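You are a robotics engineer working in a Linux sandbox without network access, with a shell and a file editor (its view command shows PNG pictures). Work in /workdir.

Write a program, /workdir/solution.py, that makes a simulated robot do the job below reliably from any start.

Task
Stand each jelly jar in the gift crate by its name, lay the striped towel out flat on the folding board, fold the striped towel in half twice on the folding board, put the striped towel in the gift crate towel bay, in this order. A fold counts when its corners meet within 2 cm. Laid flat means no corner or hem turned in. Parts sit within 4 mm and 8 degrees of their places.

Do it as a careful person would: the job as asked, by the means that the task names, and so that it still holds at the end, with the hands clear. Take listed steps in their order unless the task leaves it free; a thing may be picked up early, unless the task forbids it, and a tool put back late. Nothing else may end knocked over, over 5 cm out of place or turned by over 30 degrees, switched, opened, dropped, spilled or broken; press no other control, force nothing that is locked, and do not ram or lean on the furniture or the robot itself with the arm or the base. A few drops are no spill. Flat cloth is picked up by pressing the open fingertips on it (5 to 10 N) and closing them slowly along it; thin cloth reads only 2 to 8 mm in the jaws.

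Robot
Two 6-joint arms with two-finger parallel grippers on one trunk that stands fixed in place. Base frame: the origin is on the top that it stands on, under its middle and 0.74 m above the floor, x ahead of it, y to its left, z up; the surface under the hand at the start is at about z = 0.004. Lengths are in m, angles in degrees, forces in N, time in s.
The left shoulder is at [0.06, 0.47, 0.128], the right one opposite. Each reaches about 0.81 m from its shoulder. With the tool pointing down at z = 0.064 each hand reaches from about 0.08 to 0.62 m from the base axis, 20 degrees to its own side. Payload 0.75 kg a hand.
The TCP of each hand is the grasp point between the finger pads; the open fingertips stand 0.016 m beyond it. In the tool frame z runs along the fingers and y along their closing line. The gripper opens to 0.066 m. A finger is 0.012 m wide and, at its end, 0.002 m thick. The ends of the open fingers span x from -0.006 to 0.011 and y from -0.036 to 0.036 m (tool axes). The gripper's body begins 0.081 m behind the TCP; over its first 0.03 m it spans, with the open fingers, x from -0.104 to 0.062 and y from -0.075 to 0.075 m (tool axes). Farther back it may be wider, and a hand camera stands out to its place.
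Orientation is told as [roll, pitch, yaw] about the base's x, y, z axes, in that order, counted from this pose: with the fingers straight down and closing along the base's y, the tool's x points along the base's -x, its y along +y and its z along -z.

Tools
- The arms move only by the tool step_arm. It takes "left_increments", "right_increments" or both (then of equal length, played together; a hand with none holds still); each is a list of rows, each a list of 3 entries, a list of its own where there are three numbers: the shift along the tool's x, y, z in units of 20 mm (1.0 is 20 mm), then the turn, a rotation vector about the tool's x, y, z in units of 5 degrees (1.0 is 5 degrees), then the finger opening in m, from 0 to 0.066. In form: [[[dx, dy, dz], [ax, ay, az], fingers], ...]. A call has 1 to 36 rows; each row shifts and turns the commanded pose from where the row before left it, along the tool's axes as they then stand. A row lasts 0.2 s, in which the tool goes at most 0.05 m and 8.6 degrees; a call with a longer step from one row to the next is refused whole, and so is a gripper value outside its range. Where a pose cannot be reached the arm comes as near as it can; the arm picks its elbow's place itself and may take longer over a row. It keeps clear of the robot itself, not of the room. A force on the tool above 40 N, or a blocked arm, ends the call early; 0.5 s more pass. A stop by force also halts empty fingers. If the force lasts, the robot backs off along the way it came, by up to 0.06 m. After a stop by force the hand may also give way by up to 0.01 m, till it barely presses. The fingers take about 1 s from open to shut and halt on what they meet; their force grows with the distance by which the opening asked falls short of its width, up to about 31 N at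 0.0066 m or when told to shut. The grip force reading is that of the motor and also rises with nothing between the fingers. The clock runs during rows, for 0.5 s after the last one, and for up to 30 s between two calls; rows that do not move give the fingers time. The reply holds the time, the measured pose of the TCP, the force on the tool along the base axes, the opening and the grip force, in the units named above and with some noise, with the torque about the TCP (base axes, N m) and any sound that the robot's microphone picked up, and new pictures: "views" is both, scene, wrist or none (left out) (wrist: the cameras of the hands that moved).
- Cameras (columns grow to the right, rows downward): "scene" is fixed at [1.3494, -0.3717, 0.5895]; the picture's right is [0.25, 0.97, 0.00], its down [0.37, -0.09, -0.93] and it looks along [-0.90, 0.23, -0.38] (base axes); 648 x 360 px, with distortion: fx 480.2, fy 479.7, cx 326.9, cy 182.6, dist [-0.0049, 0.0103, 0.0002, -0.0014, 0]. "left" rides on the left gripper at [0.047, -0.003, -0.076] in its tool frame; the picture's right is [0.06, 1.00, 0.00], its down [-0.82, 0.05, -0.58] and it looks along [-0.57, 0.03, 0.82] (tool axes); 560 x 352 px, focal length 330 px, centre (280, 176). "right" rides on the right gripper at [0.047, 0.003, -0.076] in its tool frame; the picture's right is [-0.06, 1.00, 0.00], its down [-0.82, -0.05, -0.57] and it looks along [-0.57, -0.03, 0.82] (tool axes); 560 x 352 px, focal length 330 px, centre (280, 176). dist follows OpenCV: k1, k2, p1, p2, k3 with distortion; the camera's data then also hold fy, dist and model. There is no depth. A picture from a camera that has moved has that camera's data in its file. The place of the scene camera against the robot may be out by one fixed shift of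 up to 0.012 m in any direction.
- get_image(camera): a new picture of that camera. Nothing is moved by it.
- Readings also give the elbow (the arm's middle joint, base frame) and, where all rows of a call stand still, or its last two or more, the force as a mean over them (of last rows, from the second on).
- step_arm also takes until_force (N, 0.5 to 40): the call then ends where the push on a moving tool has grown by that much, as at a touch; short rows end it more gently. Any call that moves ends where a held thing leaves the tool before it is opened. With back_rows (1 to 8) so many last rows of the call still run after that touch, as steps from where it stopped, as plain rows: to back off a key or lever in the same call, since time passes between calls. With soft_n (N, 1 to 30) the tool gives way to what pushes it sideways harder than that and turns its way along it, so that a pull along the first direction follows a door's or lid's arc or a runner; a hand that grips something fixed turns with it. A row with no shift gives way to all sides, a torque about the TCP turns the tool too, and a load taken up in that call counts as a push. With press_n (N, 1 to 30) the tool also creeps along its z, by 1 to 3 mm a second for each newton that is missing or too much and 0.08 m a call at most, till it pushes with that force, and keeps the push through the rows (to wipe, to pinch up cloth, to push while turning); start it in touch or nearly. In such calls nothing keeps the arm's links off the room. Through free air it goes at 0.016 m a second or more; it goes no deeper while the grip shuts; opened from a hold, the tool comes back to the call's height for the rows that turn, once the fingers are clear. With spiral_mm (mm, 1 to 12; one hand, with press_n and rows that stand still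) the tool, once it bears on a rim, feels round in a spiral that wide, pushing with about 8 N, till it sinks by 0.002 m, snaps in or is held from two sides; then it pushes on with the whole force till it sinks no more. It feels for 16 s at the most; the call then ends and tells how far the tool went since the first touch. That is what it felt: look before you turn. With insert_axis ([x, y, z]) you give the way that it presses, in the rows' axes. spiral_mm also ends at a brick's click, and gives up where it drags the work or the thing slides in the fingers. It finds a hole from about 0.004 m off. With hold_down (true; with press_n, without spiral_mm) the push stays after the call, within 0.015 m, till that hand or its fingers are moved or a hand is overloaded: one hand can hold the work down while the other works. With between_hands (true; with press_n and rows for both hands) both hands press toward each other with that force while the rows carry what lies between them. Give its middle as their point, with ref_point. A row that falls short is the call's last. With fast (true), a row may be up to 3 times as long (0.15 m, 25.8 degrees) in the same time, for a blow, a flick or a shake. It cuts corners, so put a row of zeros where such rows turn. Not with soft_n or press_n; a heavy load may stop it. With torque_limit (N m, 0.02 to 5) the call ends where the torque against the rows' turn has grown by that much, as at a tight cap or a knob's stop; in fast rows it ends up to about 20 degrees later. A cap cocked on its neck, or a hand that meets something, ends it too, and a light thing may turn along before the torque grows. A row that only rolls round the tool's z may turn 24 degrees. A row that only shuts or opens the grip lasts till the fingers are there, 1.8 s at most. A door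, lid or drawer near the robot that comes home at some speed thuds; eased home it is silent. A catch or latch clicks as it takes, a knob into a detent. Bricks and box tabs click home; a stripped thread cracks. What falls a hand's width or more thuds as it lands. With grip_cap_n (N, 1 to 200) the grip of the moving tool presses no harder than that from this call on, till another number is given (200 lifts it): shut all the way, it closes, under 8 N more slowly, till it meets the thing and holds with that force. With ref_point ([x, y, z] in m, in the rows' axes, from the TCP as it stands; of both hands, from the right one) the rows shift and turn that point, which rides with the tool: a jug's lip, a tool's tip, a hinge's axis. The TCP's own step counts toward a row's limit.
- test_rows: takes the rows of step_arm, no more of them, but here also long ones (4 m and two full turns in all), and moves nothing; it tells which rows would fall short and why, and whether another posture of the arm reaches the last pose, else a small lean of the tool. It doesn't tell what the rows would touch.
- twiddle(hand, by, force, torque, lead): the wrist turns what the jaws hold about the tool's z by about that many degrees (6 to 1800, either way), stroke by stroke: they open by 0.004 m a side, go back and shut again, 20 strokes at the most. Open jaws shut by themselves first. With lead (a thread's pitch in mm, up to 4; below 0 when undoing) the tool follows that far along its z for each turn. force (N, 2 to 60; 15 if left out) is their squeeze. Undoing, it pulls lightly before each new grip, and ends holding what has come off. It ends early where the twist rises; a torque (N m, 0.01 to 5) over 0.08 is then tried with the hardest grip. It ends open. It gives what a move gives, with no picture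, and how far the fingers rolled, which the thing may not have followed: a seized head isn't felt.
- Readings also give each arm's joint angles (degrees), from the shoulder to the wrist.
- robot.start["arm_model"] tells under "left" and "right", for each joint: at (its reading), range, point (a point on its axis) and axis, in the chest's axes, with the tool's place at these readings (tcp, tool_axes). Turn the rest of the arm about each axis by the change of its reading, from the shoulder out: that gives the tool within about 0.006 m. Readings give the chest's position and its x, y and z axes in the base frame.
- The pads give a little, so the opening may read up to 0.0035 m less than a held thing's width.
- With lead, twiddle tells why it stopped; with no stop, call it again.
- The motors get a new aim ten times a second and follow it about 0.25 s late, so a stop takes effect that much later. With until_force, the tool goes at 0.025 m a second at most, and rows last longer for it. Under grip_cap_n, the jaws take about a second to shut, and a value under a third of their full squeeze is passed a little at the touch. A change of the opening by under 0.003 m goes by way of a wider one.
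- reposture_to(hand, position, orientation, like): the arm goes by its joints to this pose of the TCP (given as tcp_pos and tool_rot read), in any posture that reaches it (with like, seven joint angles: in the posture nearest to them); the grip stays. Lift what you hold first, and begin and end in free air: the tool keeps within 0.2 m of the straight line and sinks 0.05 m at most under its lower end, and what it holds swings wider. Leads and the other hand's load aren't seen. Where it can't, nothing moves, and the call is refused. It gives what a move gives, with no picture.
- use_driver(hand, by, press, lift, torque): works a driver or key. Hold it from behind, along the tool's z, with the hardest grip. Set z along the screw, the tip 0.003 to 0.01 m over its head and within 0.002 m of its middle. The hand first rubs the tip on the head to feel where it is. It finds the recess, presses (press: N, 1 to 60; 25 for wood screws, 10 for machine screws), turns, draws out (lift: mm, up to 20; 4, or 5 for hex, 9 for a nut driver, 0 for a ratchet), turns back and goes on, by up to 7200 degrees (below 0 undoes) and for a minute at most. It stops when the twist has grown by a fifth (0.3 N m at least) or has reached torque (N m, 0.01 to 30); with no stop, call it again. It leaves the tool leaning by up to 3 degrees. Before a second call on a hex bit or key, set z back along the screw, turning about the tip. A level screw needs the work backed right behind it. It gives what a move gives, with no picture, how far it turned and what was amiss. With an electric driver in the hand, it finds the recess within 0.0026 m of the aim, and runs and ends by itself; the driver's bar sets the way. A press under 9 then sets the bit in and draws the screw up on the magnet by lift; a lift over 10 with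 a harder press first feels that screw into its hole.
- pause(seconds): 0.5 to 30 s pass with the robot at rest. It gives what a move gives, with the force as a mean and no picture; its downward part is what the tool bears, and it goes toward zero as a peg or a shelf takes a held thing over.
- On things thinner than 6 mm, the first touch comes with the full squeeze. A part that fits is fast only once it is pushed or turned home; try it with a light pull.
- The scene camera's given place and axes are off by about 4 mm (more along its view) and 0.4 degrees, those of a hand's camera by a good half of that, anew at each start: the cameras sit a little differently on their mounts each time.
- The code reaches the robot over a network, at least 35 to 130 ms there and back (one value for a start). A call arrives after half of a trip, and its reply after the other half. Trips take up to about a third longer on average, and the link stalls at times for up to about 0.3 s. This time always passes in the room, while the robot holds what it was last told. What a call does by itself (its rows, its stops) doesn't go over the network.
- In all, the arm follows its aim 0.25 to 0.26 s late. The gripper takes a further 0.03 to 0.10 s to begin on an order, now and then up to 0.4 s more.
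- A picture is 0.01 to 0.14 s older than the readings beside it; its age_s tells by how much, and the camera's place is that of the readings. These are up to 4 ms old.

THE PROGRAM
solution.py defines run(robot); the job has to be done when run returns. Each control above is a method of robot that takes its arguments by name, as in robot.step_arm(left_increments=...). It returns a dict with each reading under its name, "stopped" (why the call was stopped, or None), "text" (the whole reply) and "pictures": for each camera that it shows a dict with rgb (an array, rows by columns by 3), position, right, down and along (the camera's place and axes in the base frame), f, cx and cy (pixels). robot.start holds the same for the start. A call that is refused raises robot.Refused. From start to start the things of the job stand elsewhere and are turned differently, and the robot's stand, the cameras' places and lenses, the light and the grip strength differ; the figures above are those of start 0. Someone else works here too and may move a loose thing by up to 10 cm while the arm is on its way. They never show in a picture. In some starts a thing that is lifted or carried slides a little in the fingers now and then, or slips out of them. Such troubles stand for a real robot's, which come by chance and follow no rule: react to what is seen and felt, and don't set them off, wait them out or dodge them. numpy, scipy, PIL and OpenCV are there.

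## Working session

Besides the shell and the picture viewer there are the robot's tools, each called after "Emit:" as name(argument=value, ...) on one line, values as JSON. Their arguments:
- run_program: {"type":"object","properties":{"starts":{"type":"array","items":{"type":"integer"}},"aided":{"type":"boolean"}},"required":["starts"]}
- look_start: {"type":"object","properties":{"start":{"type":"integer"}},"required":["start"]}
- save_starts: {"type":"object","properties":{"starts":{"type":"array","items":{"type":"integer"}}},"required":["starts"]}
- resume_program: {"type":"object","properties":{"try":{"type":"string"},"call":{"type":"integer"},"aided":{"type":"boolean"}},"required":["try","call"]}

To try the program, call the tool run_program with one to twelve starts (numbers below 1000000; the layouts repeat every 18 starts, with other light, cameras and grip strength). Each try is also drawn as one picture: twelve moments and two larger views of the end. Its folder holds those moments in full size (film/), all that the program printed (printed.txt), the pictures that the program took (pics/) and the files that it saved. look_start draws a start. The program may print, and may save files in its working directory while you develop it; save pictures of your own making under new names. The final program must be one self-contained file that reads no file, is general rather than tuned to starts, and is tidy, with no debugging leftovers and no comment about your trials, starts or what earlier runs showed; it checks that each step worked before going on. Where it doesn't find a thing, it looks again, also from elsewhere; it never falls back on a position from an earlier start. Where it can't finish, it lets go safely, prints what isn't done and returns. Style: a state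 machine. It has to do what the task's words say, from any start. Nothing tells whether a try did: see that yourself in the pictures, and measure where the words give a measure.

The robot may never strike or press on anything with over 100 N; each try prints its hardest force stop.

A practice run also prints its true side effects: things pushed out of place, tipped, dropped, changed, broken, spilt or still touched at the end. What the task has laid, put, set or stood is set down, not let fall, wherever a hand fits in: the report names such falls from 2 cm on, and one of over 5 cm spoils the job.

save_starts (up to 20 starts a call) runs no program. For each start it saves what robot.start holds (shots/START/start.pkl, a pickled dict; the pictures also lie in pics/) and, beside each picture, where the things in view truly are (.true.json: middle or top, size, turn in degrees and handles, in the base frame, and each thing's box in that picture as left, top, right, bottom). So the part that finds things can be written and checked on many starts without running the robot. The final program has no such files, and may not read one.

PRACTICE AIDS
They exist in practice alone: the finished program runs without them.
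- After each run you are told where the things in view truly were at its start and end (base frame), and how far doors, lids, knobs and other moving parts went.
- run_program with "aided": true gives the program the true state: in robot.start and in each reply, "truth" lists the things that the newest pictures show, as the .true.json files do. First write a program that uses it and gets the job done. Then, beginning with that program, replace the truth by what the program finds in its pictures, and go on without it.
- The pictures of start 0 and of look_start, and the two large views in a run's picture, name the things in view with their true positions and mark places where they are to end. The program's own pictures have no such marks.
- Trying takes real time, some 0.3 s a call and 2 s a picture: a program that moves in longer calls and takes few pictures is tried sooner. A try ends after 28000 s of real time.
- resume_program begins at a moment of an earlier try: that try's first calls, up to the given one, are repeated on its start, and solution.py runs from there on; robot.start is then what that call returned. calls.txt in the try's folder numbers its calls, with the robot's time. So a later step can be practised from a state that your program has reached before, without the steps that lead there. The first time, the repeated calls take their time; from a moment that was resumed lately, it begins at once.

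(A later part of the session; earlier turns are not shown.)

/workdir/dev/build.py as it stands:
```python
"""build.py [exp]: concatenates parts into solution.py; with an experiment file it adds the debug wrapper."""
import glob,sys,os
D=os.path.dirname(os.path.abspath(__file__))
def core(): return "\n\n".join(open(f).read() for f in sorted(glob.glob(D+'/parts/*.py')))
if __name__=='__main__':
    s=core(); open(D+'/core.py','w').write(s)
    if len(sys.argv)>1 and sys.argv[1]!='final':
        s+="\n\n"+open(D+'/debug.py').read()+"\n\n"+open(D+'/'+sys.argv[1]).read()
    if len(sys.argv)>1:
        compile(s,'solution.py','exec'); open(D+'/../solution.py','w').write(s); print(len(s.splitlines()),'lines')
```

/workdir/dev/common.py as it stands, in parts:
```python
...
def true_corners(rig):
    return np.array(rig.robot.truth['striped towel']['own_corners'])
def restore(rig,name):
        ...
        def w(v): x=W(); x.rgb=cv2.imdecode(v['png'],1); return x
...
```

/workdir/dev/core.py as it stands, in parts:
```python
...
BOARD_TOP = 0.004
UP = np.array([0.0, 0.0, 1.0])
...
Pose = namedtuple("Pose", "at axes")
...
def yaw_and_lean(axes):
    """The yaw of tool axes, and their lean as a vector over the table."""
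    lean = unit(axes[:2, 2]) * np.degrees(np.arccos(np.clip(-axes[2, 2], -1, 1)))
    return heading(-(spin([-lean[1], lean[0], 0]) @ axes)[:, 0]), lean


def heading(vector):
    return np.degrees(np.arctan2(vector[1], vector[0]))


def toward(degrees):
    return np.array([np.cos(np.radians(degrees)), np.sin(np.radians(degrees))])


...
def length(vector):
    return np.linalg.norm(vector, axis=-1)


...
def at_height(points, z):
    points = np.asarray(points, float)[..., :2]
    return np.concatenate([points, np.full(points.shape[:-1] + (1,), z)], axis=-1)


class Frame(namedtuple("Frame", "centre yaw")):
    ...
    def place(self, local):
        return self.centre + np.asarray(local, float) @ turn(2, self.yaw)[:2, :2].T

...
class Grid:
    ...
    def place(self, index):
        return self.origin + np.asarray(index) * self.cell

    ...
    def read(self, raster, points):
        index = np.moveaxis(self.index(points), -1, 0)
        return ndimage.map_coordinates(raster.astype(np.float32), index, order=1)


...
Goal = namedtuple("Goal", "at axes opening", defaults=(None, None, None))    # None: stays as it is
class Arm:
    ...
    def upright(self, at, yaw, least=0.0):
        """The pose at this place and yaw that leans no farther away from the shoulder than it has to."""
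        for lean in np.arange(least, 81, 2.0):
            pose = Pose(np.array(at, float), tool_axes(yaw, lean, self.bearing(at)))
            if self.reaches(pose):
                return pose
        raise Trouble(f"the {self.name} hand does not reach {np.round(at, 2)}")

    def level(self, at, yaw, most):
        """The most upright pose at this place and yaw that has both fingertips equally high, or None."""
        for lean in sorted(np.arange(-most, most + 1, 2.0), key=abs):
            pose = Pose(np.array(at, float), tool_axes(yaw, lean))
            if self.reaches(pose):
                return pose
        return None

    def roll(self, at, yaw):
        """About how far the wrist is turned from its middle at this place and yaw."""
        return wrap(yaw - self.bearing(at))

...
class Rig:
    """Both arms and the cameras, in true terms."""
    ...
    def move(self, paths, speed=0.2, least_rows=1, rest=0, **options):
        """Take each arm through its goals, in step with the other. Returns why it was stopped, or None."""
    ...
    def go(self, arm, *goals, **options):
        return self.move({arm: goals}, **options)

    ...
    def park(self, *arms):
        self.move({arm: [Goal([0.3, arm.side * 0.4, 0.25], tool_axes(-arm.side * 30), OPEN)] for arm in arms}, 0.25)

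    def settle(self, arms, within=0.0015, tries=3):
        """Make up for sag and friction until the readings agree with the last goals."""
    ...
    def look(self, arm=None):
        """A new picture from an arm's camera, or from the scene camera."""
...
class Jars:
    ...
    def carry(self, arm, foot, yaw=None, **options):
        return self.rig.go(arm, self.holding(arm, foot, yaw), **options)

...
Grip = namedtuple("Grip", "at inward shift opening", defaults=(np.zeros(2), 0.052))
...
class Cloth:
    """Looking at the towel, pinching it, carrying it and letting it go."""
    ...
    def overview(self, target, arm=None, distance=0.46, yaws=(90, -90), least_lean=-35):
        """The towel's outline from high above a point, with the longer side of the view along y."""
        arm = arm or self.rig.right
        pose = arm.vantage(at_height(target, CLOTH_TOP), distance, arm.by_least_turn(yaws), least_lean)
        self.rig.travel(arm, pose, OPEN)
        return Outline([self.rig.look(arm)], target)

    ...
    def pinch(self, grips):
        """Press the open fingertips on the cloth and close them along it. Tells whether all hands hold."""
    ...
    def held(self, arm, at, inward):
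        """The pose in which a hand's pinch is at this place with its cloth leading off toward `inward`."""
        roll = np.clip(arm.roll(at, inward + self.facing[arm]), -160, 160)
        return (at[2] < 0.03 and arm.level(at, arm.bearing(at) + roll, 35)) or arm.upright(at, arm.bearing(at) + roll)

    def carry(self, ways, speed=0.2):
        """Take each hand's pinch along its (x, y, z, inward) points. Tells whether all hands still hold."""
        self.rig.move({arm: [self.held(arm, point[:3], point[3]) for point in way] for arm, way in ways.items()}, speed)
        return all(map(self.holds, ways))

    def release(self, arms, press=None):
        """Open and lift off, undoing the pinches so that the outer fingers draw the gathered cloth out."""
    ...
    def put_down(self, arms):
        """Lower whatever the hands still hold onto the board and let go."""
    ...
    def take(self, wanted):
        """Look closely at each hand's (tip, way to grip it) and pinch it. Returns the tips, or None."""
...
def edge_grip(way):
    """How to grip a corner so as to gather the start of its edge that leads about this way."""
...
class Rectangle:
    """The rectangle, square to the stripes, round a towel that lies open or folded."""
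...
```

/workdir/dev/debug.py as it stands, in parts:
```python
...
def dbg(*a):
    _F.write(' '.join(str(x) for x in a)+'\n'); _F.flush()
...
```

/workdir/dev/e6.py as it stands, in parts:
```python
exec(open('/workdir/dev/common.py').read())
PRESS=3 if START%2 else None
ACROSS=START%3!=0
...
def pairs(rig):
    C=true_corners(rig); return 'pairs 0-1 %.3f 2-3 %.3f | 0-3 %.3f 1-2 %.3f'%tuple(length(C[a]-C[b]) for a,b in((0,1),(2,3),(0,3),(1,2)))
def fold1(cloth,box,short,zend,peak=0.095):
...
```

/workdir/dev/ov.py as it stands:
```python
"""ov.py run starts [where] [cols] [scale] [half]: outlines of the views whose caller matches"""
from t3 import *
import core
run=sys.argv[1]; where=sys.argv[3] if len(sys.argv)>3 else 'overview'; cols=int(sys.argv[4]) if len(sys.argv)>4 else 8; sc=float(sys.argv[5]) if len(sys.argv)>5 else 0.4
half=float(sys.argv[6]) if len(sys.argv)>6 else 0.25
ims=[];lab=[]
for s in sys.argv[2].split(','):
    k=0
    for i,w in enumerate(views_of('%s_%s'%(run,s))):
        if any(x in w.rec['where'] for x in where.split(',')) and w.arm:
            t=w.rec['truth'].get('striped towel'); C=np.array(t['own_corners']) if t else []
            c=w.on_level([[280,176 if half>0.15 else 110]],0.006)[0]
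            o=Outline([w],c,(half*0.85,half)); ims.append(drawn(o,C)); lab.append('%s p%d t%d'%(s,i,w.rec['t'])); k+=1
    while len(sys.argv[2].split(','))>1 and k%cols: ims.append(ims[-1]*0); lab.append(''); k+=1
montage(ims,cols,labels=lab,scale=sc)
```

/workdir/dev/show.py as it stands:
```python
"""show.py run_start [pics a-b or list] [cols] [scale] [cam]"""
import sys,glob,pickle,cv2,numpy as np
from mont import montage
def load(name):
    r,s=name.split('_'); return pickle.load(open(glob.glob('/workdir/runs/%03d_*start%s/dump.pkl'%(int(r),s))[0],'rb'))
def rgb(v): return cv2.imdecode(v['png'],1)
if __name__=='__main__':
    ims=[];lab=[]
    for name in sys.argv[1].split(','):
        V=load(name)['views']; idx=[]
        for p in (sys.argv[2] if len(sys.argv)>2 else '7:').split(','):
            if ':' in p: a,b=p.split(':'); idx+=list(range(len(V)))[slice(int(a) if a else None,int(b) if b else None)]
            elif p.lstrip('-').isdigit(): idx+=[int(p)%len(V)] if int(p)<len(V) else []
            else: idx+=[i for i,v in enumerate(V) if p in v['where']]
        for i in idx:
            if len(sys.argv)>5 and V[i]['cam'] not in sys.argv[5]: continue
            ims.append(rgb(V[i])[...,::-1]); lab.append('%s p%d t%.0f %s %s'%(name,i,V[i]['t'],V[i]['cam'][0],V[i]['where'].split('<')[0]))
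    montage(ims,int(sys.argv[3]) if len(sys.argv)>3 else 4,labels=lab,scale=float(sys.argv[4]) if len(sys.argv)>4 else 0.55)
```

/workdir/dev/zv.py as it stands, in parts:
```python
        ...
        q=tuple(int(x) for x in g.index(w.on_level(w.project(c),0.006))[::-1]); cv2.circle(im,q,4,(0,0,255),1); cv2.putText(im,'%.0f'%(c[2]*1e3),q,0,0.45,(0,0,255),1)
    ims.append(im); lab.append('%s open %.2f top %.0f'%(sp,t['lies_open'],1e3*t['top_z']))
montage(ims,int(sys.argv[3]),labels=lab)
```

View /workdir/tmp/m.png

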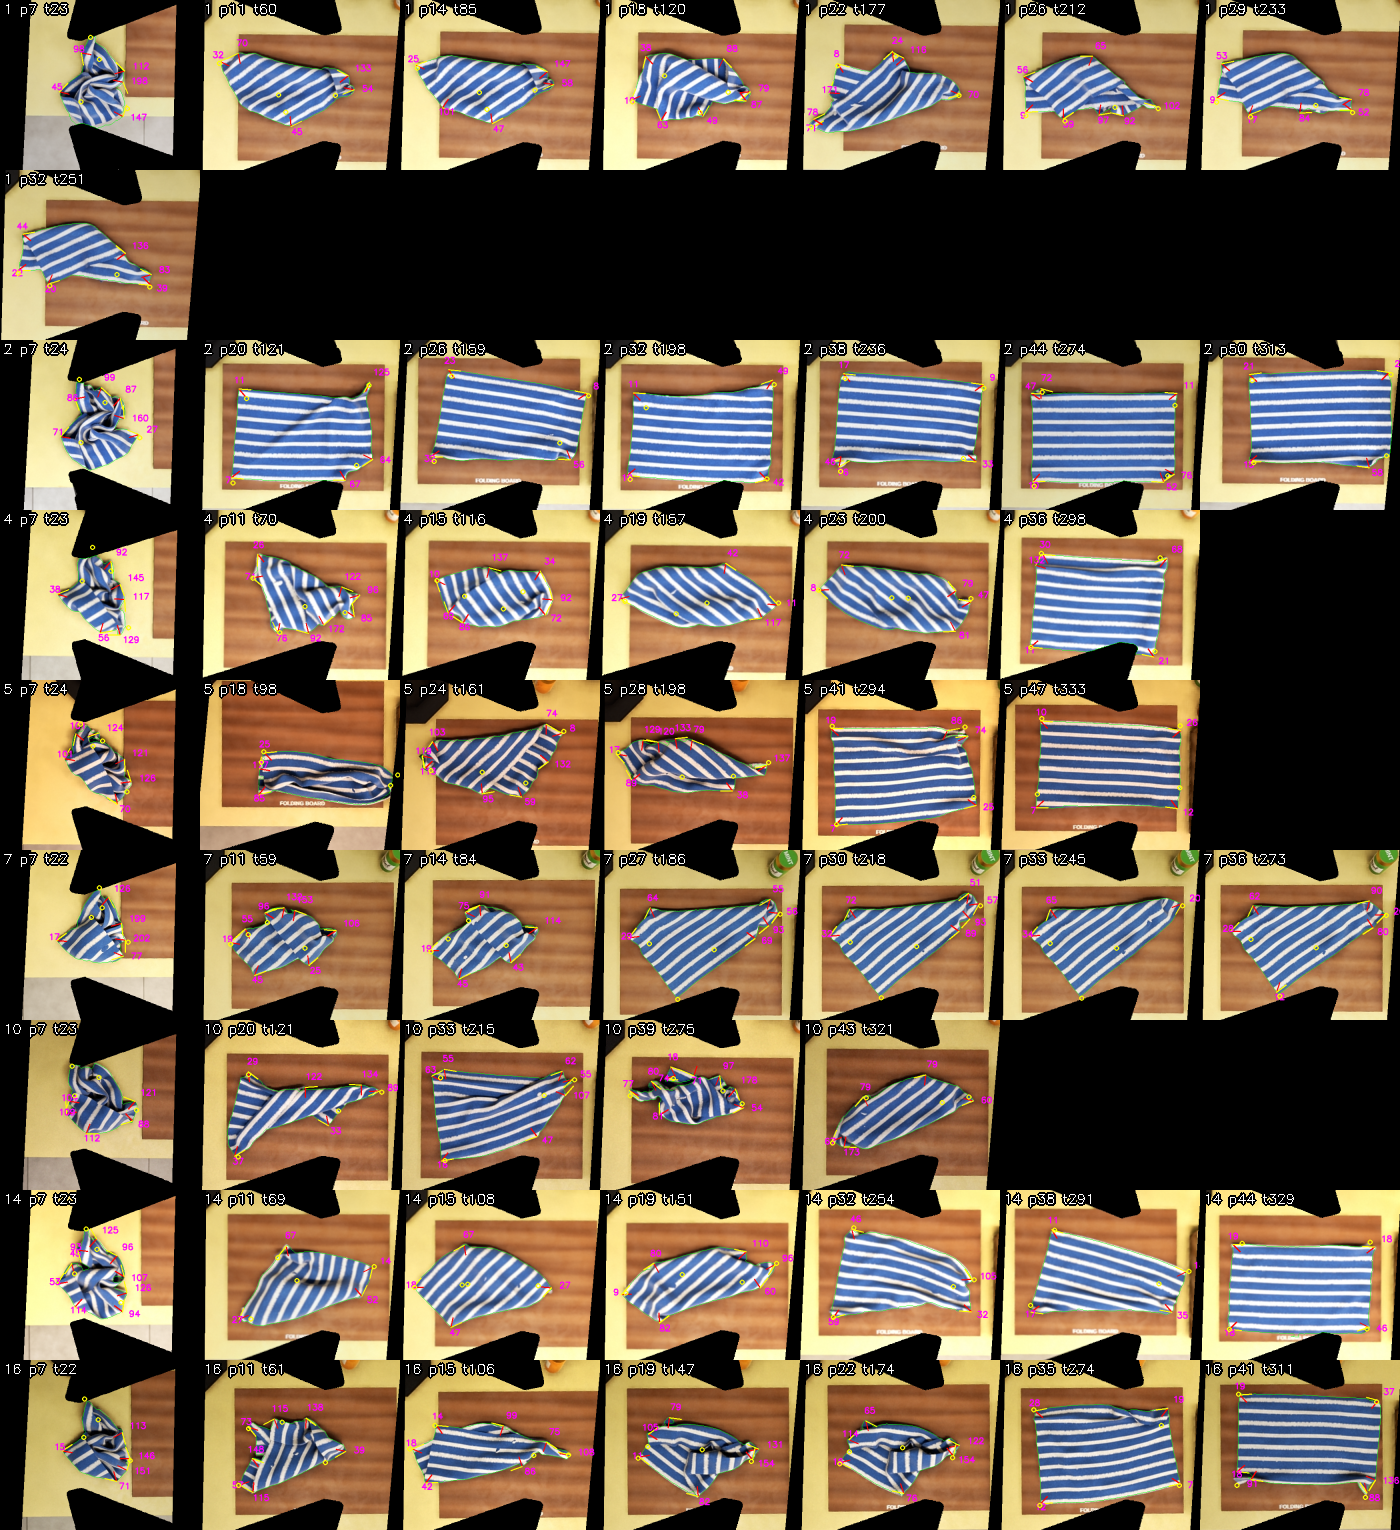

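```bash
cd /workdir/runs; ls; d=$(ls -d 012*start16); grep -n "towel\|OPEN\|HANDLE" $d/dbg.txt | cut -c1-220 | tail -8; grep -n "t3[3-6][0-9]" $d/dbg.txt | cut -c1-200 | tail -22; head -5 $d/calls.txt; grep "real time" 012*/dbg.txt 011*/dbg.txt 010*/dbg.txt
```

```text
002_start1
003_start0
004_start0
005_start1
005_start2
005_start24
005_start3
007_start1
007_start14
007_start17
007_start2
007_start4
007_start8
008_start1
008_start14
008_start17
008_start2
008_start4
008_start8
009_start0
009_start1
009_start10
009_start12
009_start2
009_start3
009_start4
009_start5
009_start6
009_start7
009_start8
009_start9
010_start2
011_start0
011_start1
011_start2
011_start3
011_start4
011_start5
011_start6
011_start7
012_start0
012_start1
012_start10
012_start14
012_start16
012_start2
012_start3
012_start4
012_start5
012_start6
012_start7
012_start9
156:OPEN Frame(centre=array([ 0.3065, -0.1345]), yaw=np.float32(6.6788254)) [0.2413 0.3422] [0.008 0.009 0.017 0.034] [33, 7, 7, 20]
176:#162 t305 park<towel<run  L11 [0.3139, 0.4, 0.2628] [3.4, -1.5, -33.8] F[5.7, -2.6, 4.1] w0.0648 
177:#163 t305 PIC40 scene towel<run<run [[0.174, -0.3, 0.005], [0.402, -0.304, 0.005], [0.432, 0.017, 0.005], [0.193, 0.045, 0.01]] 0.86 0.034
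178:#164 t311 travel<overview<towel  R25 [0.3129, -0.1358, 0.3734] [2.1, 33.5, -88.0] F[-5.9, -6.8, -9.0] w0.0648 
179:#165 t311 PIC41 right overview<towel<run [[0.174, -0.3, 0.005], [0.402, -0.304, 0.005], [0.432, 0.017, 0.005], [0.193, 0.045, 0.01]] 0.86 0.034
180:HANDLE 0.85 [(array([ 0.1759, -0.2969]), 19), (array([ 0.3678, -0.3049]), 22), (array([0.1904, 0.048 ]), 39), (array([0.4214, 0.02  ]), 88), (array([ 0.3894, -0.269 ]), 90), (array([0.3824, 0.042 ]), 124)]
181:OPEN Frame(centre=array([ 0.2915, -0.1257]), yaw=np.float32(-2.296135)) [0.2261 0.3519] [0.004 0.03  0.027 0.008] [19, 22, 88, 39]
200:#184 t342 park<towel<run  L11 [0.3006, 0.4039, 0.2616] [2.8, -0.6, -33.1] F[0.3, -1.4, -4.3] w0.0659 
202:#186 t345 park<run<run  L8 [0.3006, 0.4043, 0.263] [2.7, -0.7, -33.0] F[-0.4, -1.9, -3.8] w0.0659 R8 [0.2922, -0.4039, 0.2634] [-0.6, 0.0, 31.7] F[-5.8, -1.3, -5.4] w0.0659 
203:#187 t348 travel<jars<run  R9 [0.078, -0.2714, 0.3289] [-1.5, 5.8, 90.6] F[1.0, -4.8, -6.9] w0.0659 
204:#188 t348 PIC46 right jars<run<run [[0.217, -0.297, 0.005], [0.457, -0.301, 0.005], [0.458, 0.054, 0.006], [0.212, 0.05, 0.005]] 0.96 0.018
205:#189 t350 park<jars<run  R8 [0.2924, -0.4052, 0.2635] [-0.7, 0.4, 31.4] F[-5.1, -2.3, -5.2] w0.0659 
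206:#190 t352 travel<jars<run  L6 [0.1886, 0.3041, 0.3466] [-0.1, 6.2, -1.8] F[-2.8, 5.0, -7.1] w0.0659 
207:#191 t352 PIC47 left jars<run<run [[0.217, -0.297, 0.005], [0.457, -0.301, 0.005], [0.458, 0.054, 0.006], [0.212, 0.05, 0.005]] 0.96 0.018
208:#192 t354 travel<jars<run  L7 [0.0486, 0.3183, 0.3188] [1.1, 10.5, -46.5] F[2.8, -4.5, 5.7] w0.0659 
209:#193 t354 PIC48 left jars<run<run [[0.217, -0.297, 0.005], [0.457, -0.301, 0.005], [0.458, 0.054, 0.006], [0.212, 0.05, 0.005]] 0.96 0.018
210:#194 t356 travel<jars<run  L7 [0.0961, 0.1912, 0.3487] [3.8, 8.3, -91.4] F[-1.6, 7.2, -7.6] w0.0659 
211:#195 t356 PIC49 left jars<run<run [[0.217, -0.297, 0.005], [0.457, -0.301, 0.005], [0.458, 0.054, 0.006], [0.212, 0.05, 0.005]] 0.96 0.018
212:#196 t359 travel<jars<run  L14 [0.3385, 0.3416, 0.2455] [0.9, 32.5, -2.5] F[-9.8, 3.2, -4.6] w0.0659 
213:#197 t359 PIC50 left jars<run<run [[0.217, -0.297, 0.005], [0.457, -0.301, 0.005], [0.458, 0.054, 0.006], [0.212, 0.05, 0.005]] 0.96 0.018
214:#198 t359 PIC51 scene jars<run<run [[0.217, -0.297, 0.005], [0.457, -0.301, 0.005], [0.458, 0.054, 0.006], [0.212, 0.05, 0.005]] 0.96 0.018
216:#199 t360 jars<run<run  L1 [0.3386, 0.3416, 0.2455] [0.9, 32.5, -2.5] F[-9.1, 3.0, -4.6] w0.0659 
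217:#200 t363 travel<pick<jars  L10 [0.0706, 0.1792, 0.1396] [1.7, -4.4, -52.9] F[0.9, 0.9, 3.2] w0.0629 
218:#201 t363 settle<pick<jars  L1 [0.0686, 0.1779, 0.1359] [1.3, -3.9, -53.0] F[-1.1, 0.1, 4.4] w0.0629 
219:#202 t363 PIC52 left pick<jars<run [[0.217, -0.297, 0.005], [0.457, -0.301, 0.005], [0.458, 0.054, 0.006], [0.212, 0.05, 0.005]] 0.96 0.018
221:#203 t365 pick<jars<run  L3 [0.0676, 0.175, 0.0877] [1.0, -3.7, -53.6] F[0.5, 0.1, 3.6] w0.0629 
222:#204 t365 settle<pick<jars  L1 [0.0673, 0.1761, 0.0844] [1.3, -3.4, -53.6] F[1.0, 0.2, 2.9] w0.0629 
223:#205 t365 PIC53 left pick<jars<run [[0.217, -0.297, 0.005], [0.457, -0.301, 0.005], [0.458, 0.054, 0.006], [0.212, 0.05, 0.005]] 0.96 0.018
225:#206 t367 pick<jars<run {'until_force': 14} L4 [0.0662, 0.1768, 0.0552] [1.2, -3.1, -53.6] F[1.0, -0.8, 4.0] w0.0629 
226:#207 t369 pick<jars<run  L3 [0.0657, 0.1766, 0.0548] [1.1, -2.9, -53.7] F[1.4, 4.9, 1.5] w0.0433 
1 0.0 s get_image
2 2.3 s step_arm
3 5.1 s step_arm
4 5.2 s get_image
5 6.9 s step_arm
012_start0/dbg.txt:real time 1242
012_start1/dbg.txt:real time 956
012_start10/dbg.txt:real time 1221
012_start14/dbg.txt:real time 1097
012_start16/dbg.txt:real time 1149
012_start2/dbg.txt:real time 994
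012_start3/dbg.txt:real time 1169
012_start4/dbg.txt:real time 983
012_start5/dbg.txt:real time 1274
012_start6/dbg.txt:real time 1211
012_start7/dbg.txt:real time 1147
012_start9/dbg.txt:real time 1415
011_start0/dbg.txt:real time 900
011_start1/dbg.txt:real time 950
011_start2/dbg.txt:real time 1022
011_start3/dbg.txt:real time 1119
011_start4/dbg.txt:real time 1176
011_start5/dbg.txt:real time 1085
011_start6/dbg.txt:real time 995
011_start7/dbg.txt:real time 703
010_start2/dbg.txt:real time 531
```

```bash
cd /workdir/dev; cat > x.py <<'EOF'
exec(open('/workdir/dev/common.py').read())
PRESS=None; ACROSS=True
def pairs(rig):
    C=true_corners(rig); t=rig.robot.truth['striped towel']
    return 'pairs 0-1 %.3f 2-3 %.3f | 0-3 %.3f 1-2 %.3f'%tuple(length(C[a]-C[b]) for a,b in((0,1),(2,3),(0,3),(1,2)))+' open %.2f top %.3f '%(t['lies_open'],t['top_z'])+str(C.tolist())
def see(cloth,name,at=(0,0),distance=0.4):
    o=cloth.overview(cloth.board.place(at),distance=distance); print(name,pairs(cloth.rig)); dbg(name,pairs(cloth.rig)); return o
def fold1(cloth,box,short,zend,peak=0.075):
    rig=cloth.rig; L,R=rig.arms
    tips=cloth.take({L:(box.tips[3],edge_grip(box.across)),R:(box.tips[0],edge_grip(box.across))})
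    if not tips: return False
    rig.look(R)
    ways={}
    for a,k in((L,2),(R,1)):
        s=a.goal.at[:2]; e=box.tips[k].at-short*box.across-a.side*0.014*box.along
        ways[a]=[(*(s+u*(e-s)),z,box.frame.yaw-90*a.side) for u,z in((0.1,0.05),(0.3,peak*0.9),(0.5,peak),(0.7,peak*0.9),(0.9,zend+0.025),(1,zend))]
    cloth.carry({a:w[:3] for a,w in ways.items()},0.12); rig.look(R)
    cloth.carry({a:w[3:] for a,w in ways.items()},0.12); rig.settle([L,R],0.003,1); rig.look(); rig.look(R)
    rig.move({a:[Goal(opening=0.05)] for a in(L,R)},least_rows=5,rest=2); rig.look(R); rig.look(L)
    rig.move({a:[a.upright(a.goal.at+0.06*UP,yaw_and_lean(a.goal.axes)[0])] for a in(L,R)},0.12); rig.look(R); rig.look(L); cloth.shifts={}
    rig.park(L)
    return True
def fold2(cloth,box,short,zend,peak=0.12):
    rig=cloth.rig; L,R=rig.arms; way=box.along
    s=box.frame.centre-way*(box.size[1]/2-0.036); e=box.frame.centre+way*(box.size[1]/2-short)
    if not cloth.pinch({R:Grip(s,toward(box.frame.yaw),0.024*way,0.056)}): cloth.put_down([R]); return False
    rig.look(R); h=box.frame.yaw; s=R.goal.at[:2]
    P=[cloth.held(R,[*(s+u*(e-s)),z],h) for u,z in((0.1,0.06),(0.3,peak*0.9),(0.5,peak),(0.7,peak*0.9),(0.9,zend+0.035),(1,zend))]
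    rig.go(R,*P[:3],speed=0.12); rig.look(); rig.look(R)
    rig.go(R,*P[3:],speed=0.12); rig.look(); rig.look(R)
    rig.go(R,Goal(opening=0.05),least_rows=5,rest=2); rig.look(R)
    rig.go(R,R.upright(R.goal.at+0.06*UP,yaw_and_lean(R.goal.axes)[0]),speed=0.12); rig.look(R); return True
def stow(cloth,o,bay):
    rig=cloth.rig; L,R=rig.arms; lo,hi=np.percentile(o.points,[1,99],axis=0); rig.park(R)
    if not cloth.pinch({L:Grip(np.array([lo[0]+0.02,(lo[1]+hi[1])/2+0.01]),toward(-90),np.zeros(2),0.066)}): cloth.put_down([L]); return False
    x,y=L.goal.at[:2]; cloth.carry({L:[(x+0.02,y,0.08,-90),(x+0.03,y,0.17,-90)]},0.1); rig.look(); rig.look(L)
    cloth.carry({L:[(*bay,0.17,-45),(bay[0],bay[1]+0.07,0.15,0),(bay[0],bay[1]+0.065,0.11,0),(bay[0],bay[1]+0.02,0.06,0),(bay[0],bay[1]-0.025,0.02,0)]},0.1); rig.look()
    cloth.release([L]); cloth.overview(bay,L,0.35,(0,)); print('stow',pairs(rig)); return True
EOF
cat > e7.py <<'EOF'
exec(open('/workdir/dev/x.py').read())
@harness
def run(robot):
    rig=Rig(robot); board=restore(rig,'12_16'); cloth=Cloth(rig,board)
    box=Rectangle(see(cloth,'flat')); print(box.size,box.gaps)
    if not fold1(cloth,box,0.062,0.014): return
    box=Rectangle(see(cloth,'fold1',(0.04,0))); print(box.size,box.gaps)
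    if not fold2(cloth,box,0.062,0.022): return
    o=see(cloth,'fold2',(0.05,0.05),0.3)
    stow(cloth,o,board.centre+[0.035,0.337])
EOF
python build.py e7.py
```

```text
1309 lines
```

Emit:
resume_program(try="012_start16", call=186, aided=true)

```text
start 16: the program ran to its end; ended at 356 s after 4 calls; force stops 0; side effects: none; picture: runs/013_start16/film.png
truly, at the start (base frame, m): cherry jelly jar middle [0.069, 0.186, 0.032], turned 132.0 degrees; peach jelly jar middle [0.082, -0.059, 0.032], turned -18.0 degrees; grape jelly jar middle [0.032, 0.338, 0.032], turned -109.0 degrees; mint jelly jar middle [0.151, 0.23, 0.032], turned 87.0 degrees; striped towel middle [0.327, -0.432, 0.019], its own corners [[0.222, -0.465, 0.012], [0.274, -0.431, 0.001], [0.376, -0.351, 0.001], [0.318, -0.467, 0.03]], 22% lying open; folding board top [0.31, -0.145, 0.004], turned 90.0 degrees; gift crate towel bay top [0.345, 0.192, 0.006], turned 90.0 degrees; gift crate middle [0.345, 0.24, 0.021], turned 90.0 degrees
truly, at the end (base frame, m): cherry jelly jar middle [0.069, 0.186, 0.032], turned 132.0 degrees; peach jelly jar middle [0.082, -0.059, 0.032], turned -18.0 degrees; grape jelly jar middle [0.032, 0.338, 0.032], turned -109.0 degrees; mint jelly jar middle [0.151, 0.23, 0.032], turned 87.0 degrees; striped towel middle [0.333, -0.121, 0.006], its own corners [[0.217, -0.297, 0.005], [0.457, -0.301, 0.005], [0.458, 0.054, 0.006], [0.212, 0.05, 0.005]], 96% lying open; folding board top [0.31, -0.145, 0.004], turned 90.0 degrees; gift crate towel bay top [0.345, 0.192, 0.006], turned 90.0 degrees; gift crate middle [0.345, 0.24, 0.021], turned 90.0 degrees
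flat pairs 0-1 0.240 2-3 0.246 | 0-3 0.347 1-2 0.355 open 0.96 top 0.018 [[0.217, -0.297, 0.005], [0.457, -0.301, 0.005], [0.458, 0.054, 0.006], [0.212, 0.05, 0.005]]
[0.2405 0.3535] [0.0055 0.0009 0.3544 0.3504]
```

```bash
cd /workdir/dev; cat ../runs/013_start16/dbg.txt | cut -c1-250; python ov.py 13 16 'overview' 1 1.2 0.3
```

```text
#1 t350 travel<overview<see  R18 [0.3174, -0.1454, 0.3155] [2.0, 33.4, -88.3] F[-6.0, -6.4, -6.1] w0.0659 
#2 t350 PIC0 right overview<see<run [[0.217, -0.297, 0.005], [0.457, -0.301, 0.005], [0.458, 0.054, 0.006], [0.212, 0.05, 0.005]] 0.96 0.018
flat pairs 0-1 0.240 2-3 0.246 | 0-3 0.347 1-2 0.355 open 0.96 top 0.018 [[0.217, -0.297, 0.005], [0.457, -0.301, 0.005], [0.458, 0.054, 0.006], [0.212, 0.05, 0.005]]
#3 t355 travel<close_look<take  R25 [0.2435, -0.3222, 0.1357] [-0.2, 0.9, 94.0] F[5.8, 5.9, 0.3] w0.0659 
#4 t355 PIC1 right close_look<take<fold1 [[0.217, -0.297, 0.005], [0.457, -0.301, 0.005], [0.458, 0.054, 0.006], [0.212, 0.05, 0.005]] 0.96 0.018
real time 15
```

View /workdir/tmp/m.png

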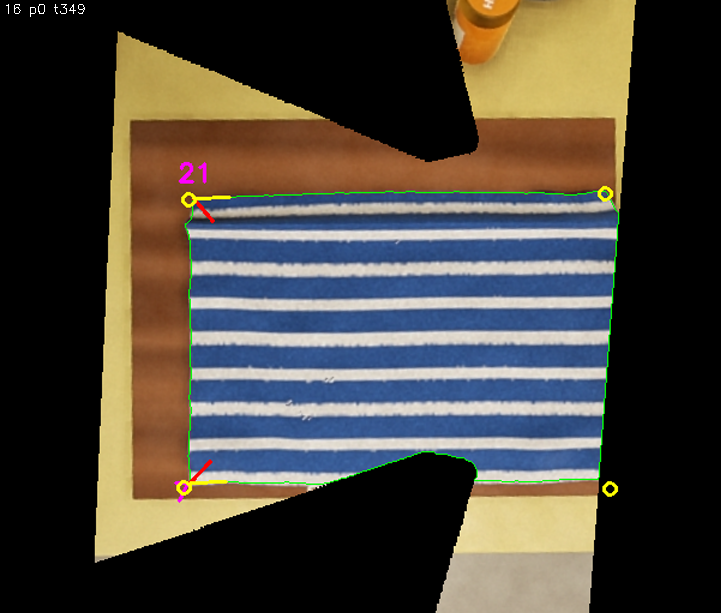

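```bash
cd /workdir/dev; sed -i 's/def see(cloth,name,at=(0,0),distance=0.4)/def see(cloth,name,at=(0,0.01),distance=0.47)/' x.py
cat >> x.py <<'EOF'
def drag(cloth,spots,shift,force=4,opening=0.05,yaw=None):
    rig=cloth.rig; arms=list(spots); poses={}
    for a,p in spots.items():
        y=heading(shift) if yaw is None else yaw
        y=min((y,y+180),key=lambda y:abs(a.roll(p,y)))
        P=[a.level(at_height(p+s,BOARD_TOP),y,40) for s in(0*shift,shift)]
        poses[a]=Pose(at_height(p,BOARD_TOP),min(P,key=lambda q:-q.axes[2,2]).axes); dbg('DRAG',a.name,yaw_and_lean(poses[a].axes))
    rig.move({a:[Goal(*a.upright(p.at+0.06*UP,yaw_and_lean(p.axes)[0]),opening),Goal(p.at+0.02*UP,p.axes)] for a,p in poses.items()})
    rig.settle(arms,0.003,1)
    rig.move({a:[Goal(p.at+0.006*UP)] for a,p in poses.items()},speed=0.05)
    rig.move({a:[Goal()] for a in arms},least_rows=5,press_n=force)
    rig.move({a:[Goal(a.goal.at+at_height(shift,0))] for a in arms},speed=0.04,press_n=force); rig.look(rig.right)
    rig.move({a:[a.upright(a.goal.at+0.06*UP,yaw_and_lean(a.goal.axes)[0])] for a in arms},0.12)
EOF
cat > e7.py <<'EOF'
exec(open('/workdir/dev/x.py').read())
@harness
def run(robot):
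    rig=Rig(robot); board=restore(rig,'12_16'); cloth=Cloth(rig,board); L,R=rig.arms
    box=Rectangle(see(cloth,'flat')); print(box.size,box.gaps)
    P=lambda x,y:box.frame.place([x,y])
    drag(cloth,{L:P(0.09,0.13),R:P(0.09,-0.13)},0.04*box.across); rig.park(L)
    box=Rectangle(see(cloth,'drag',(0.04,0.01))); print(box.size,box.gaps)
    drag(cloth,{L:P(-0.105,0.13),R:P(-0.105,-0.13)},-0.06*box.across); rig.park(L)
    box=Rectangle(see(cloth,'back')); print(box.size,box.gaps)
    if not fold1(cloth,box,0.062,0.014): return
    box=Rectangle(see(cloth,'fold1',(0.04,0.01))); print(box.size,box.gaps)
    if not fold2(cloth,box,0.062,0.022): return
    o=see(cloth,'fold2',(0.05,0.08),0.3)
    stow(cloth,o,board.centre+[0.035,0.337])
EOF
python build.py e7.py
```

```text
1314 lines
```

Emit:
resume_program(try="012_start16", call=186, aided=true)

```text
start 16: the program ran to its end; ended at 473 s after 86 calls; force stops 0; side effects: none; picture: runs/014_start16/film.png
truly, at the start (base frame, m): cherry jelly jar middle [0.069, 0.186, 0.032], turned 132.0 degrees; peach jelly jar middle [0.082, -0.059, 0.032], turned -18.0 degrees; grape jelly jar middle [0.032, 0.338, 0.032], turned -109.0 degrees; mint jelly jar middle [0.151, 0.23, 0.032], turned 87.0 degrees; striped towel middle [0.327, -0.432, 0.019], its own corners [[0.222, -0.465, 0.012], [0.274, -0.431, 0.001], [0.376, -0.351, 0.001], [0.318, -0.467, 0.03]], 22% lying open; folding board top [0.31, -0.145, 0.004], turned 90.0 degrees; gift crate towel bay top [0.345, 0.192, 0.006], turned 90.0 degrees; gift crate middle [0.345, 0.24, 0.021], turned 90.0 degrees
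truly, at the end (base frame, m): cherry jelly jar middle [0.069, 0.186, 0.032], turned 132.0 degrees; peach jelly jar middle [0.082, -0.059, 0.032], turned -18.0 degrees; grape jelly jar middle [0.032, 0.338, 0.032], turned -109.0 degrees; mint jelly jar middle [0.151, 0.23, 0.032], turned 87.0 degrees; striped towel middle [0.362, 0.159, 0.022], its own corners [[0.356, 0.195, 0.029], [0.389, 0.256, 0.019], [0.422, 0.086, 0.001], [0.365, 0.085, 0.006]], 26% lying open; folding board top [0.31, -0.145, 0.004], turned 90.0 degrees; gift crate towel bay top [0.345, 0.192, 0.006], turned 90.0 degrees; gift crate middle [0.345, 0.24, 0.021], turned 90.0 degrees
flat pairs 0-1 0.240 2-3 0.246 | 0-3 0.347 1-2 0.355 open 0.96 top 0.018 [[0.217, -0.297, 0.005], [0.457, -0.301, 0.005], [0.458, 0.054, 0.006], [0.212, 0.05, 0.005]]
[0.2411 0.355 ] [0.005  0.0015 0.0041 0.0051]
drag pairs 0-1 0.253 2-3 0.251 | 0-3 0.349 1-2 0.347 open 0.97 top 0.014 [[0.236, -0.297, 0.005], [0.489, -0.298, 0.001], [0.493, 0.049, 0.004], [0.242, 0.052, 0.008]]
[0.2502 0.3513] [0.0032 0.0026 0.0039 0.003 ]
back pairs 0-1 0.250 2-3 0.252 | 0-3 0.351 1-2 0.353 open 1.00 top 0.012 [[0.178, -0.292, 0.005], [0.428, -0.303, 0.005], [0.442, 0.05, 0.007], [0.19, 0.059, 0.005]]
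[0.2515 0.3523] [0.0053 0.001  0.0013 0.0026]
fold1 pairs 0-1 0.067 2-3 0.062 | 0-3 0.344 1-2 0.352 open 0.51 top 0.030 [[0.352, -0.299, 0.009], [0.419, -0.304, 0.005], [0.443, 0.047, 0.006], [0.384, 0.043, 0.023]]
[0.1269 0.3552] [0.0053 0.0029 0.0083 0.0015]
fold2 pairs 0-1 0.055 2-3 0.062 | 0-3 0.089 1-2 0.163 open 0.26 top 0.049 [[0.357, -0.041, 0.022], [0.368, -0.092, 0.038], [0.433, 0.054, 0.006], [0.372, 0.046, 0.013]]
stow pairs 0-1 0.070 2-3 0.057 | 0-3 0.113 1-2 0.174 open 0.26 top 0.056 [[0.356, 0.195, 0.029], [0.389, 0.256, 0.019], [0.422, 0.086, 0.001], [0.365, 0.085, 0.006]]
```

```bash
cd /workdir/dev; python show.py 14_16 '0:' 5 0.55
```

```text
(no output)
```

View /workdir/tmp/m.png

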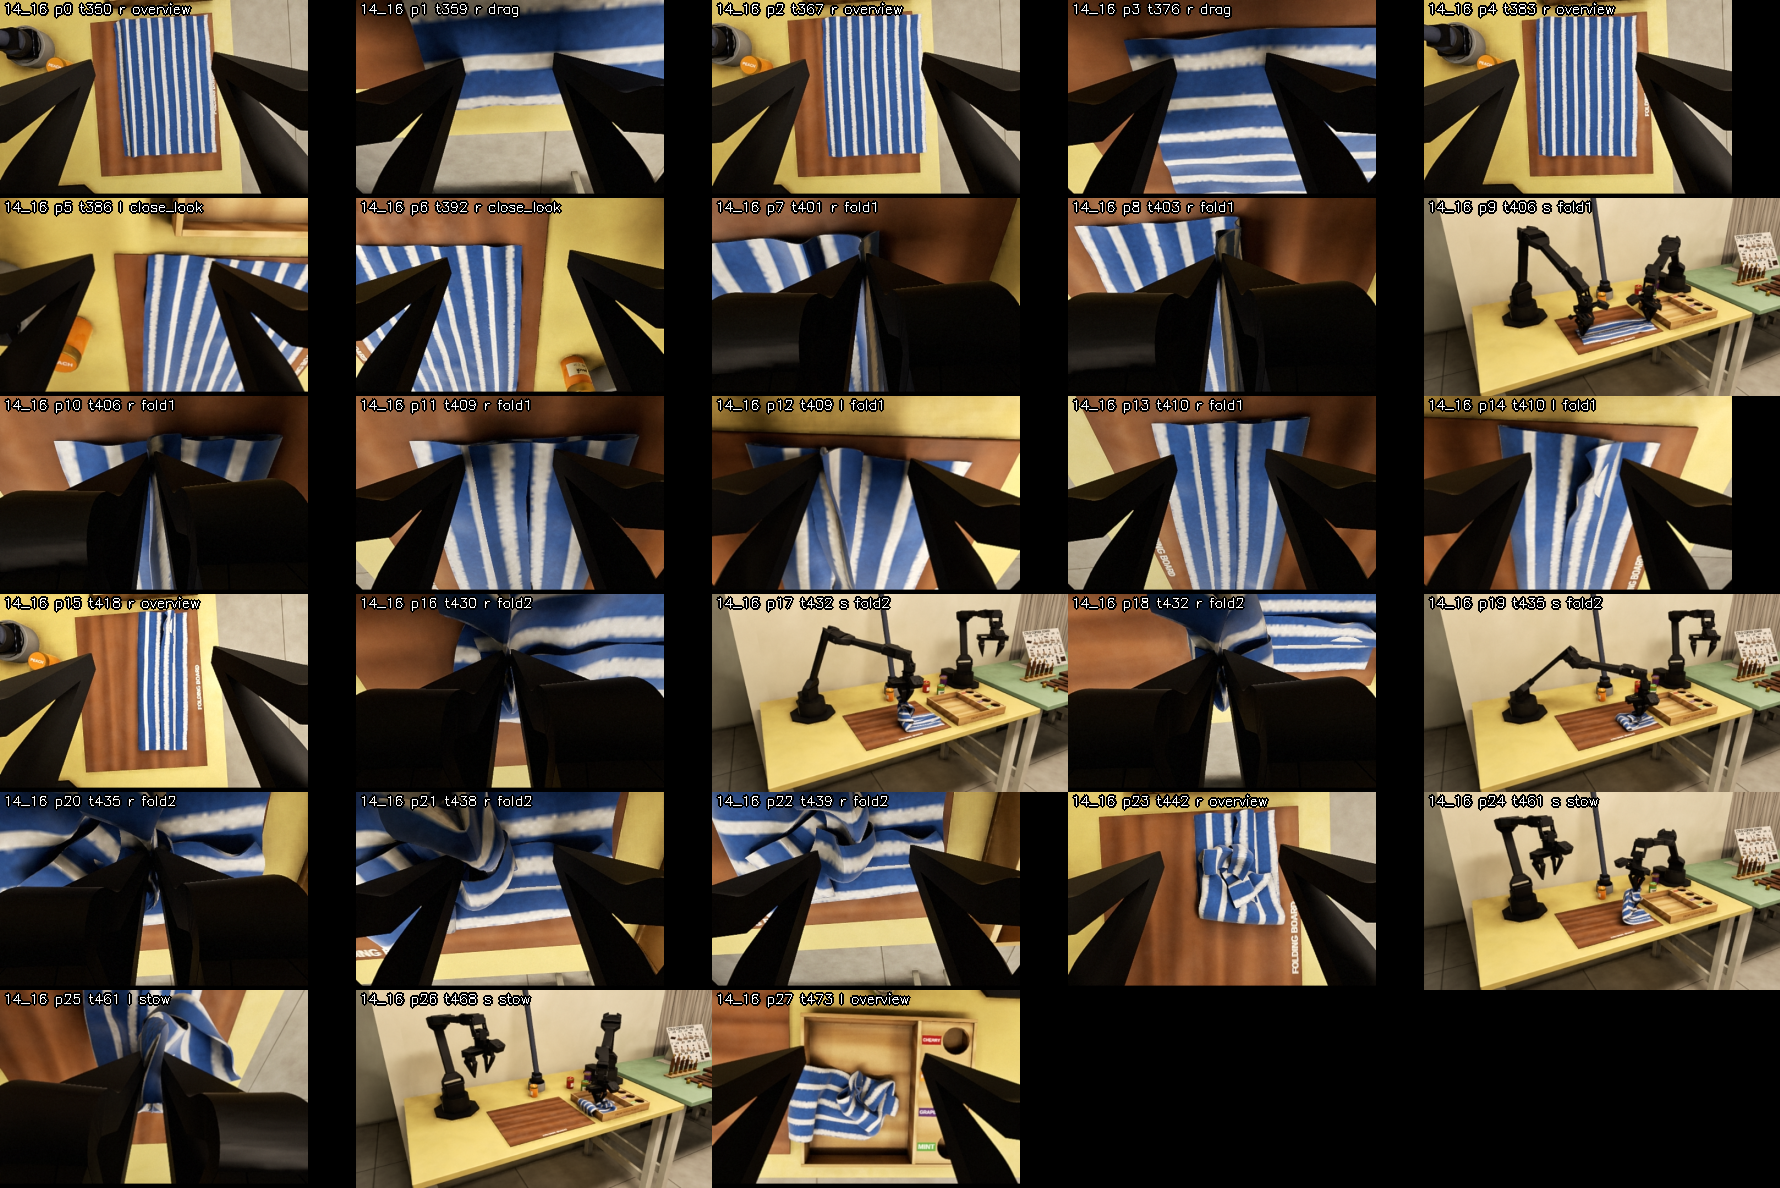

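```bash
cd /workdir/dev; cat >> x.py <<'EOF'
def mid1(cloth,box,span=0.13):
    rig=cloth.rig; L,R=rig.arms
    if not cloth.pinch({a:Grip(box.frame.place([0,a.side*span]),-a.side*box.along,np.zeros(2),0.06) for a in(L,R)}): print('miss',L.width,R.width); return False
    print('widths',L.width,R.width); rig.look(R); c=cloth.board.centre
    W=lambda path:{a:[(c[0]+x,c[1]+a.side*span,z,-90*a.side) for x,z in path] for a in(L,R)}
    cloth.carry({a:[(*a.goal.at[:2],0.13,box.frame.yaw-90*a.side)] for a in(L,R)},0.1); rig.look(); rig.look(R); print('up',pairs(rig))
    cloth.carry(W([(0.08,0.13),(0.06,0.105),(0.02,0.075),(-0.04,0.03),(-0.06,0.014)]),0.1); rig.settle([L,R],0.003,1); rig.look(R)
    cloth.release([L,R]); rig.look(R); rig.park(L); return True
def mid2(cloth,box,off=0.0):
    rig=cloth.rig; L,R=rig.arms; c=cloth.board.centre
    if not cloth.pinch({R:Grip(box.frame.place([off,0]),box.across,np.zeros(2),0.062)}): print('miss',R.width); return False
    print('width',R.width); rig.look(R); x=c[0]
    cloth.carry({R:[(*R.goal.at[:2],0.185,box.frame.yaw)]},0.1); rig.look(); rig.look(R); print('up',pairs(rig))
    e=min(c[1]+0.16,0.04)
    cloth.carry({R:[(x,e+y,z,0) for y,z in((-0.21,0.185),(-0.18,0.155),(-0.125,0.115),(-0.025,0.04),(0,0.018))]},0.1); rig.look(R)
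    cloth.release([R]); rig.look(R); return True
def stow2(cloth,box,bay):
    rig=cloth.rig; L,R=rig.arms; rig.park(R)
    if not cloth.pinch({L:Grip(box.frame.place([0,box.size[1]/2-0.016]),-box.along,np.zeros(2),0.064)}): print('miss',L.width); return False
    print('width',L.width); rig.look(L); x,y=L.goal.at[:2]
    cloth.carry({L:[(x,y-0.04,0.12,-90),(x,y-0.06,0.235,-90)]},0.1); rig.look(); rig.look(L); print('up',pairs(rig))
    cloth.carry({L:[(bay[0],bay[1]-0.05,0.235,-45)]+[(bay[0]+x,bay[1],z,0) for x,z in((0.095,0.23),(0.095,0.19),(0.08,0.165),(0.03,0.12),(-0.06,0.045),(-0.08,0.022))]},0.1); rig.look(); rig.look(L)
    cloth.release([L]); cloth.overview(bay,L,0.35,(0,)); print('stow',pairs(rig)); return True
EOF
cat > e7.py <<'EOF'
exec(open('/workdir/dev/x.py').read())
@harness
def run(robot):
    rig=Rig(robot); board=restore(rig,'12_16'); cloth=Cloth(rig,board); L,R=rig.arms
    P=lambda x,y:np.array([0.336+x,-0.123+y])
    drag(cloth,{L:P(0.09,0.13),R:P(0.09,-0.13)},0.04*toward(0))
    drag(cloth,{L:P(-0.07,0.13),R:P(-0.07,-0.13)},-0.06*toward(0)); rig.park(L)
    box=Rectangle(see(cloth,'back')); print(box.size,box.gaps)
    if not mid1(cloth,box): return
    box=Rectangle(see(cloth,'fold1',(0.0,0.0))); print(box.size,box.gaps)
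    if not mid2(cloth,box): return
    box=Rectangle(see(cloth,'fold2',(0.0,0.09),0.3)); print(box.size,box.gaps)
    stow2(cloth,box,board.centre+[0.035,0.337])
EOF
python build.py e7.py
```

```text
1312 lines
```

Emit:
resume_program(try="012_start16", call=186, aided=true)

```text
start 16: the program ran to its end; ended at 392 s after 24 calls; force stops 0; side effects: gift towel is still touched; picture: runs/015_start16/film.png
truly, at the start (base frame, m): cherry jelly jar middle [0.069, 0.186, 0.032], turned 132.0 degrees; peach jelly jar middle [0.082, -0.059, 0.032], turned -18.0 degrees; grape jelly jar middle [0.032, 0.338, 0.032], turned -109.0 degrees; mint jelly jar middle [0.151, 0.23, 0.032], turned 87.0 degrees; striped towel middle [0.327, -0.432, 0.019], its own corners [[0.222, -0.465, 0.012], [0.274, -0.431, 0.001], [0.376, -0.351, 0.001], [0.318, -0.467, 0.03]], 22% lying open; folding board top [0.31, -0.145, 0.004], turned 90.0 degrees; gift crate towel bay top [0.345, 0.192, 0.006], turned 90.0 degrees; gift crate middle [0.345, 0.24, 0.021], turned 90.0 degrees
truly, at the end (base frame, m): cherry jelly jar middle [0.069, 0.186, 0.032], turned 132.0 degrees; peach jelly jar middle [0.082, -0.059, 0.032], turned -18.0 degrees; grape jelly jar middle [0.032, 0.338, 0.032], turned -109.0 degrees; mint jelly jar middle [0.151, 0.23, 0.032], turned 87.0 degrees; striped towel middle [0.322, -0.115, 0.008], its own corners [[0.207, -0.296, 0.005], [0.46, -0.282, 0.005], [0.417, 0.071, 0.007], [0.211, 0.054, 0.006]], 93% lying open; folding board top [0.31, -0.145, 0.004], turned 90.0 degrees; gift crate towel bay top [0.345, 0.192, 0.006], turned 90.0 degrees; gift crate middle [0.345, 0.24, 0.021], turned 90.0 degrees
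back pairs 0-1 0.253 2-3 0.253 | 0-3 0.349 1-2 0.353 open 0.99 top 0.012 [[0.177, -0.293, 0.005], [0.43, -0.302, 0.005], [0.441, 0.051, 0.007], [0.188, 0.056, 0.01]]
[0.2517 0.3528] [0.0033 0.0013 0.002  0.0016]
miss 0.0019 0.0
```

```bash
cd /workdir/dev; python show.py 15_16 '2:' 5 0.55
```

```text
(no output)
```

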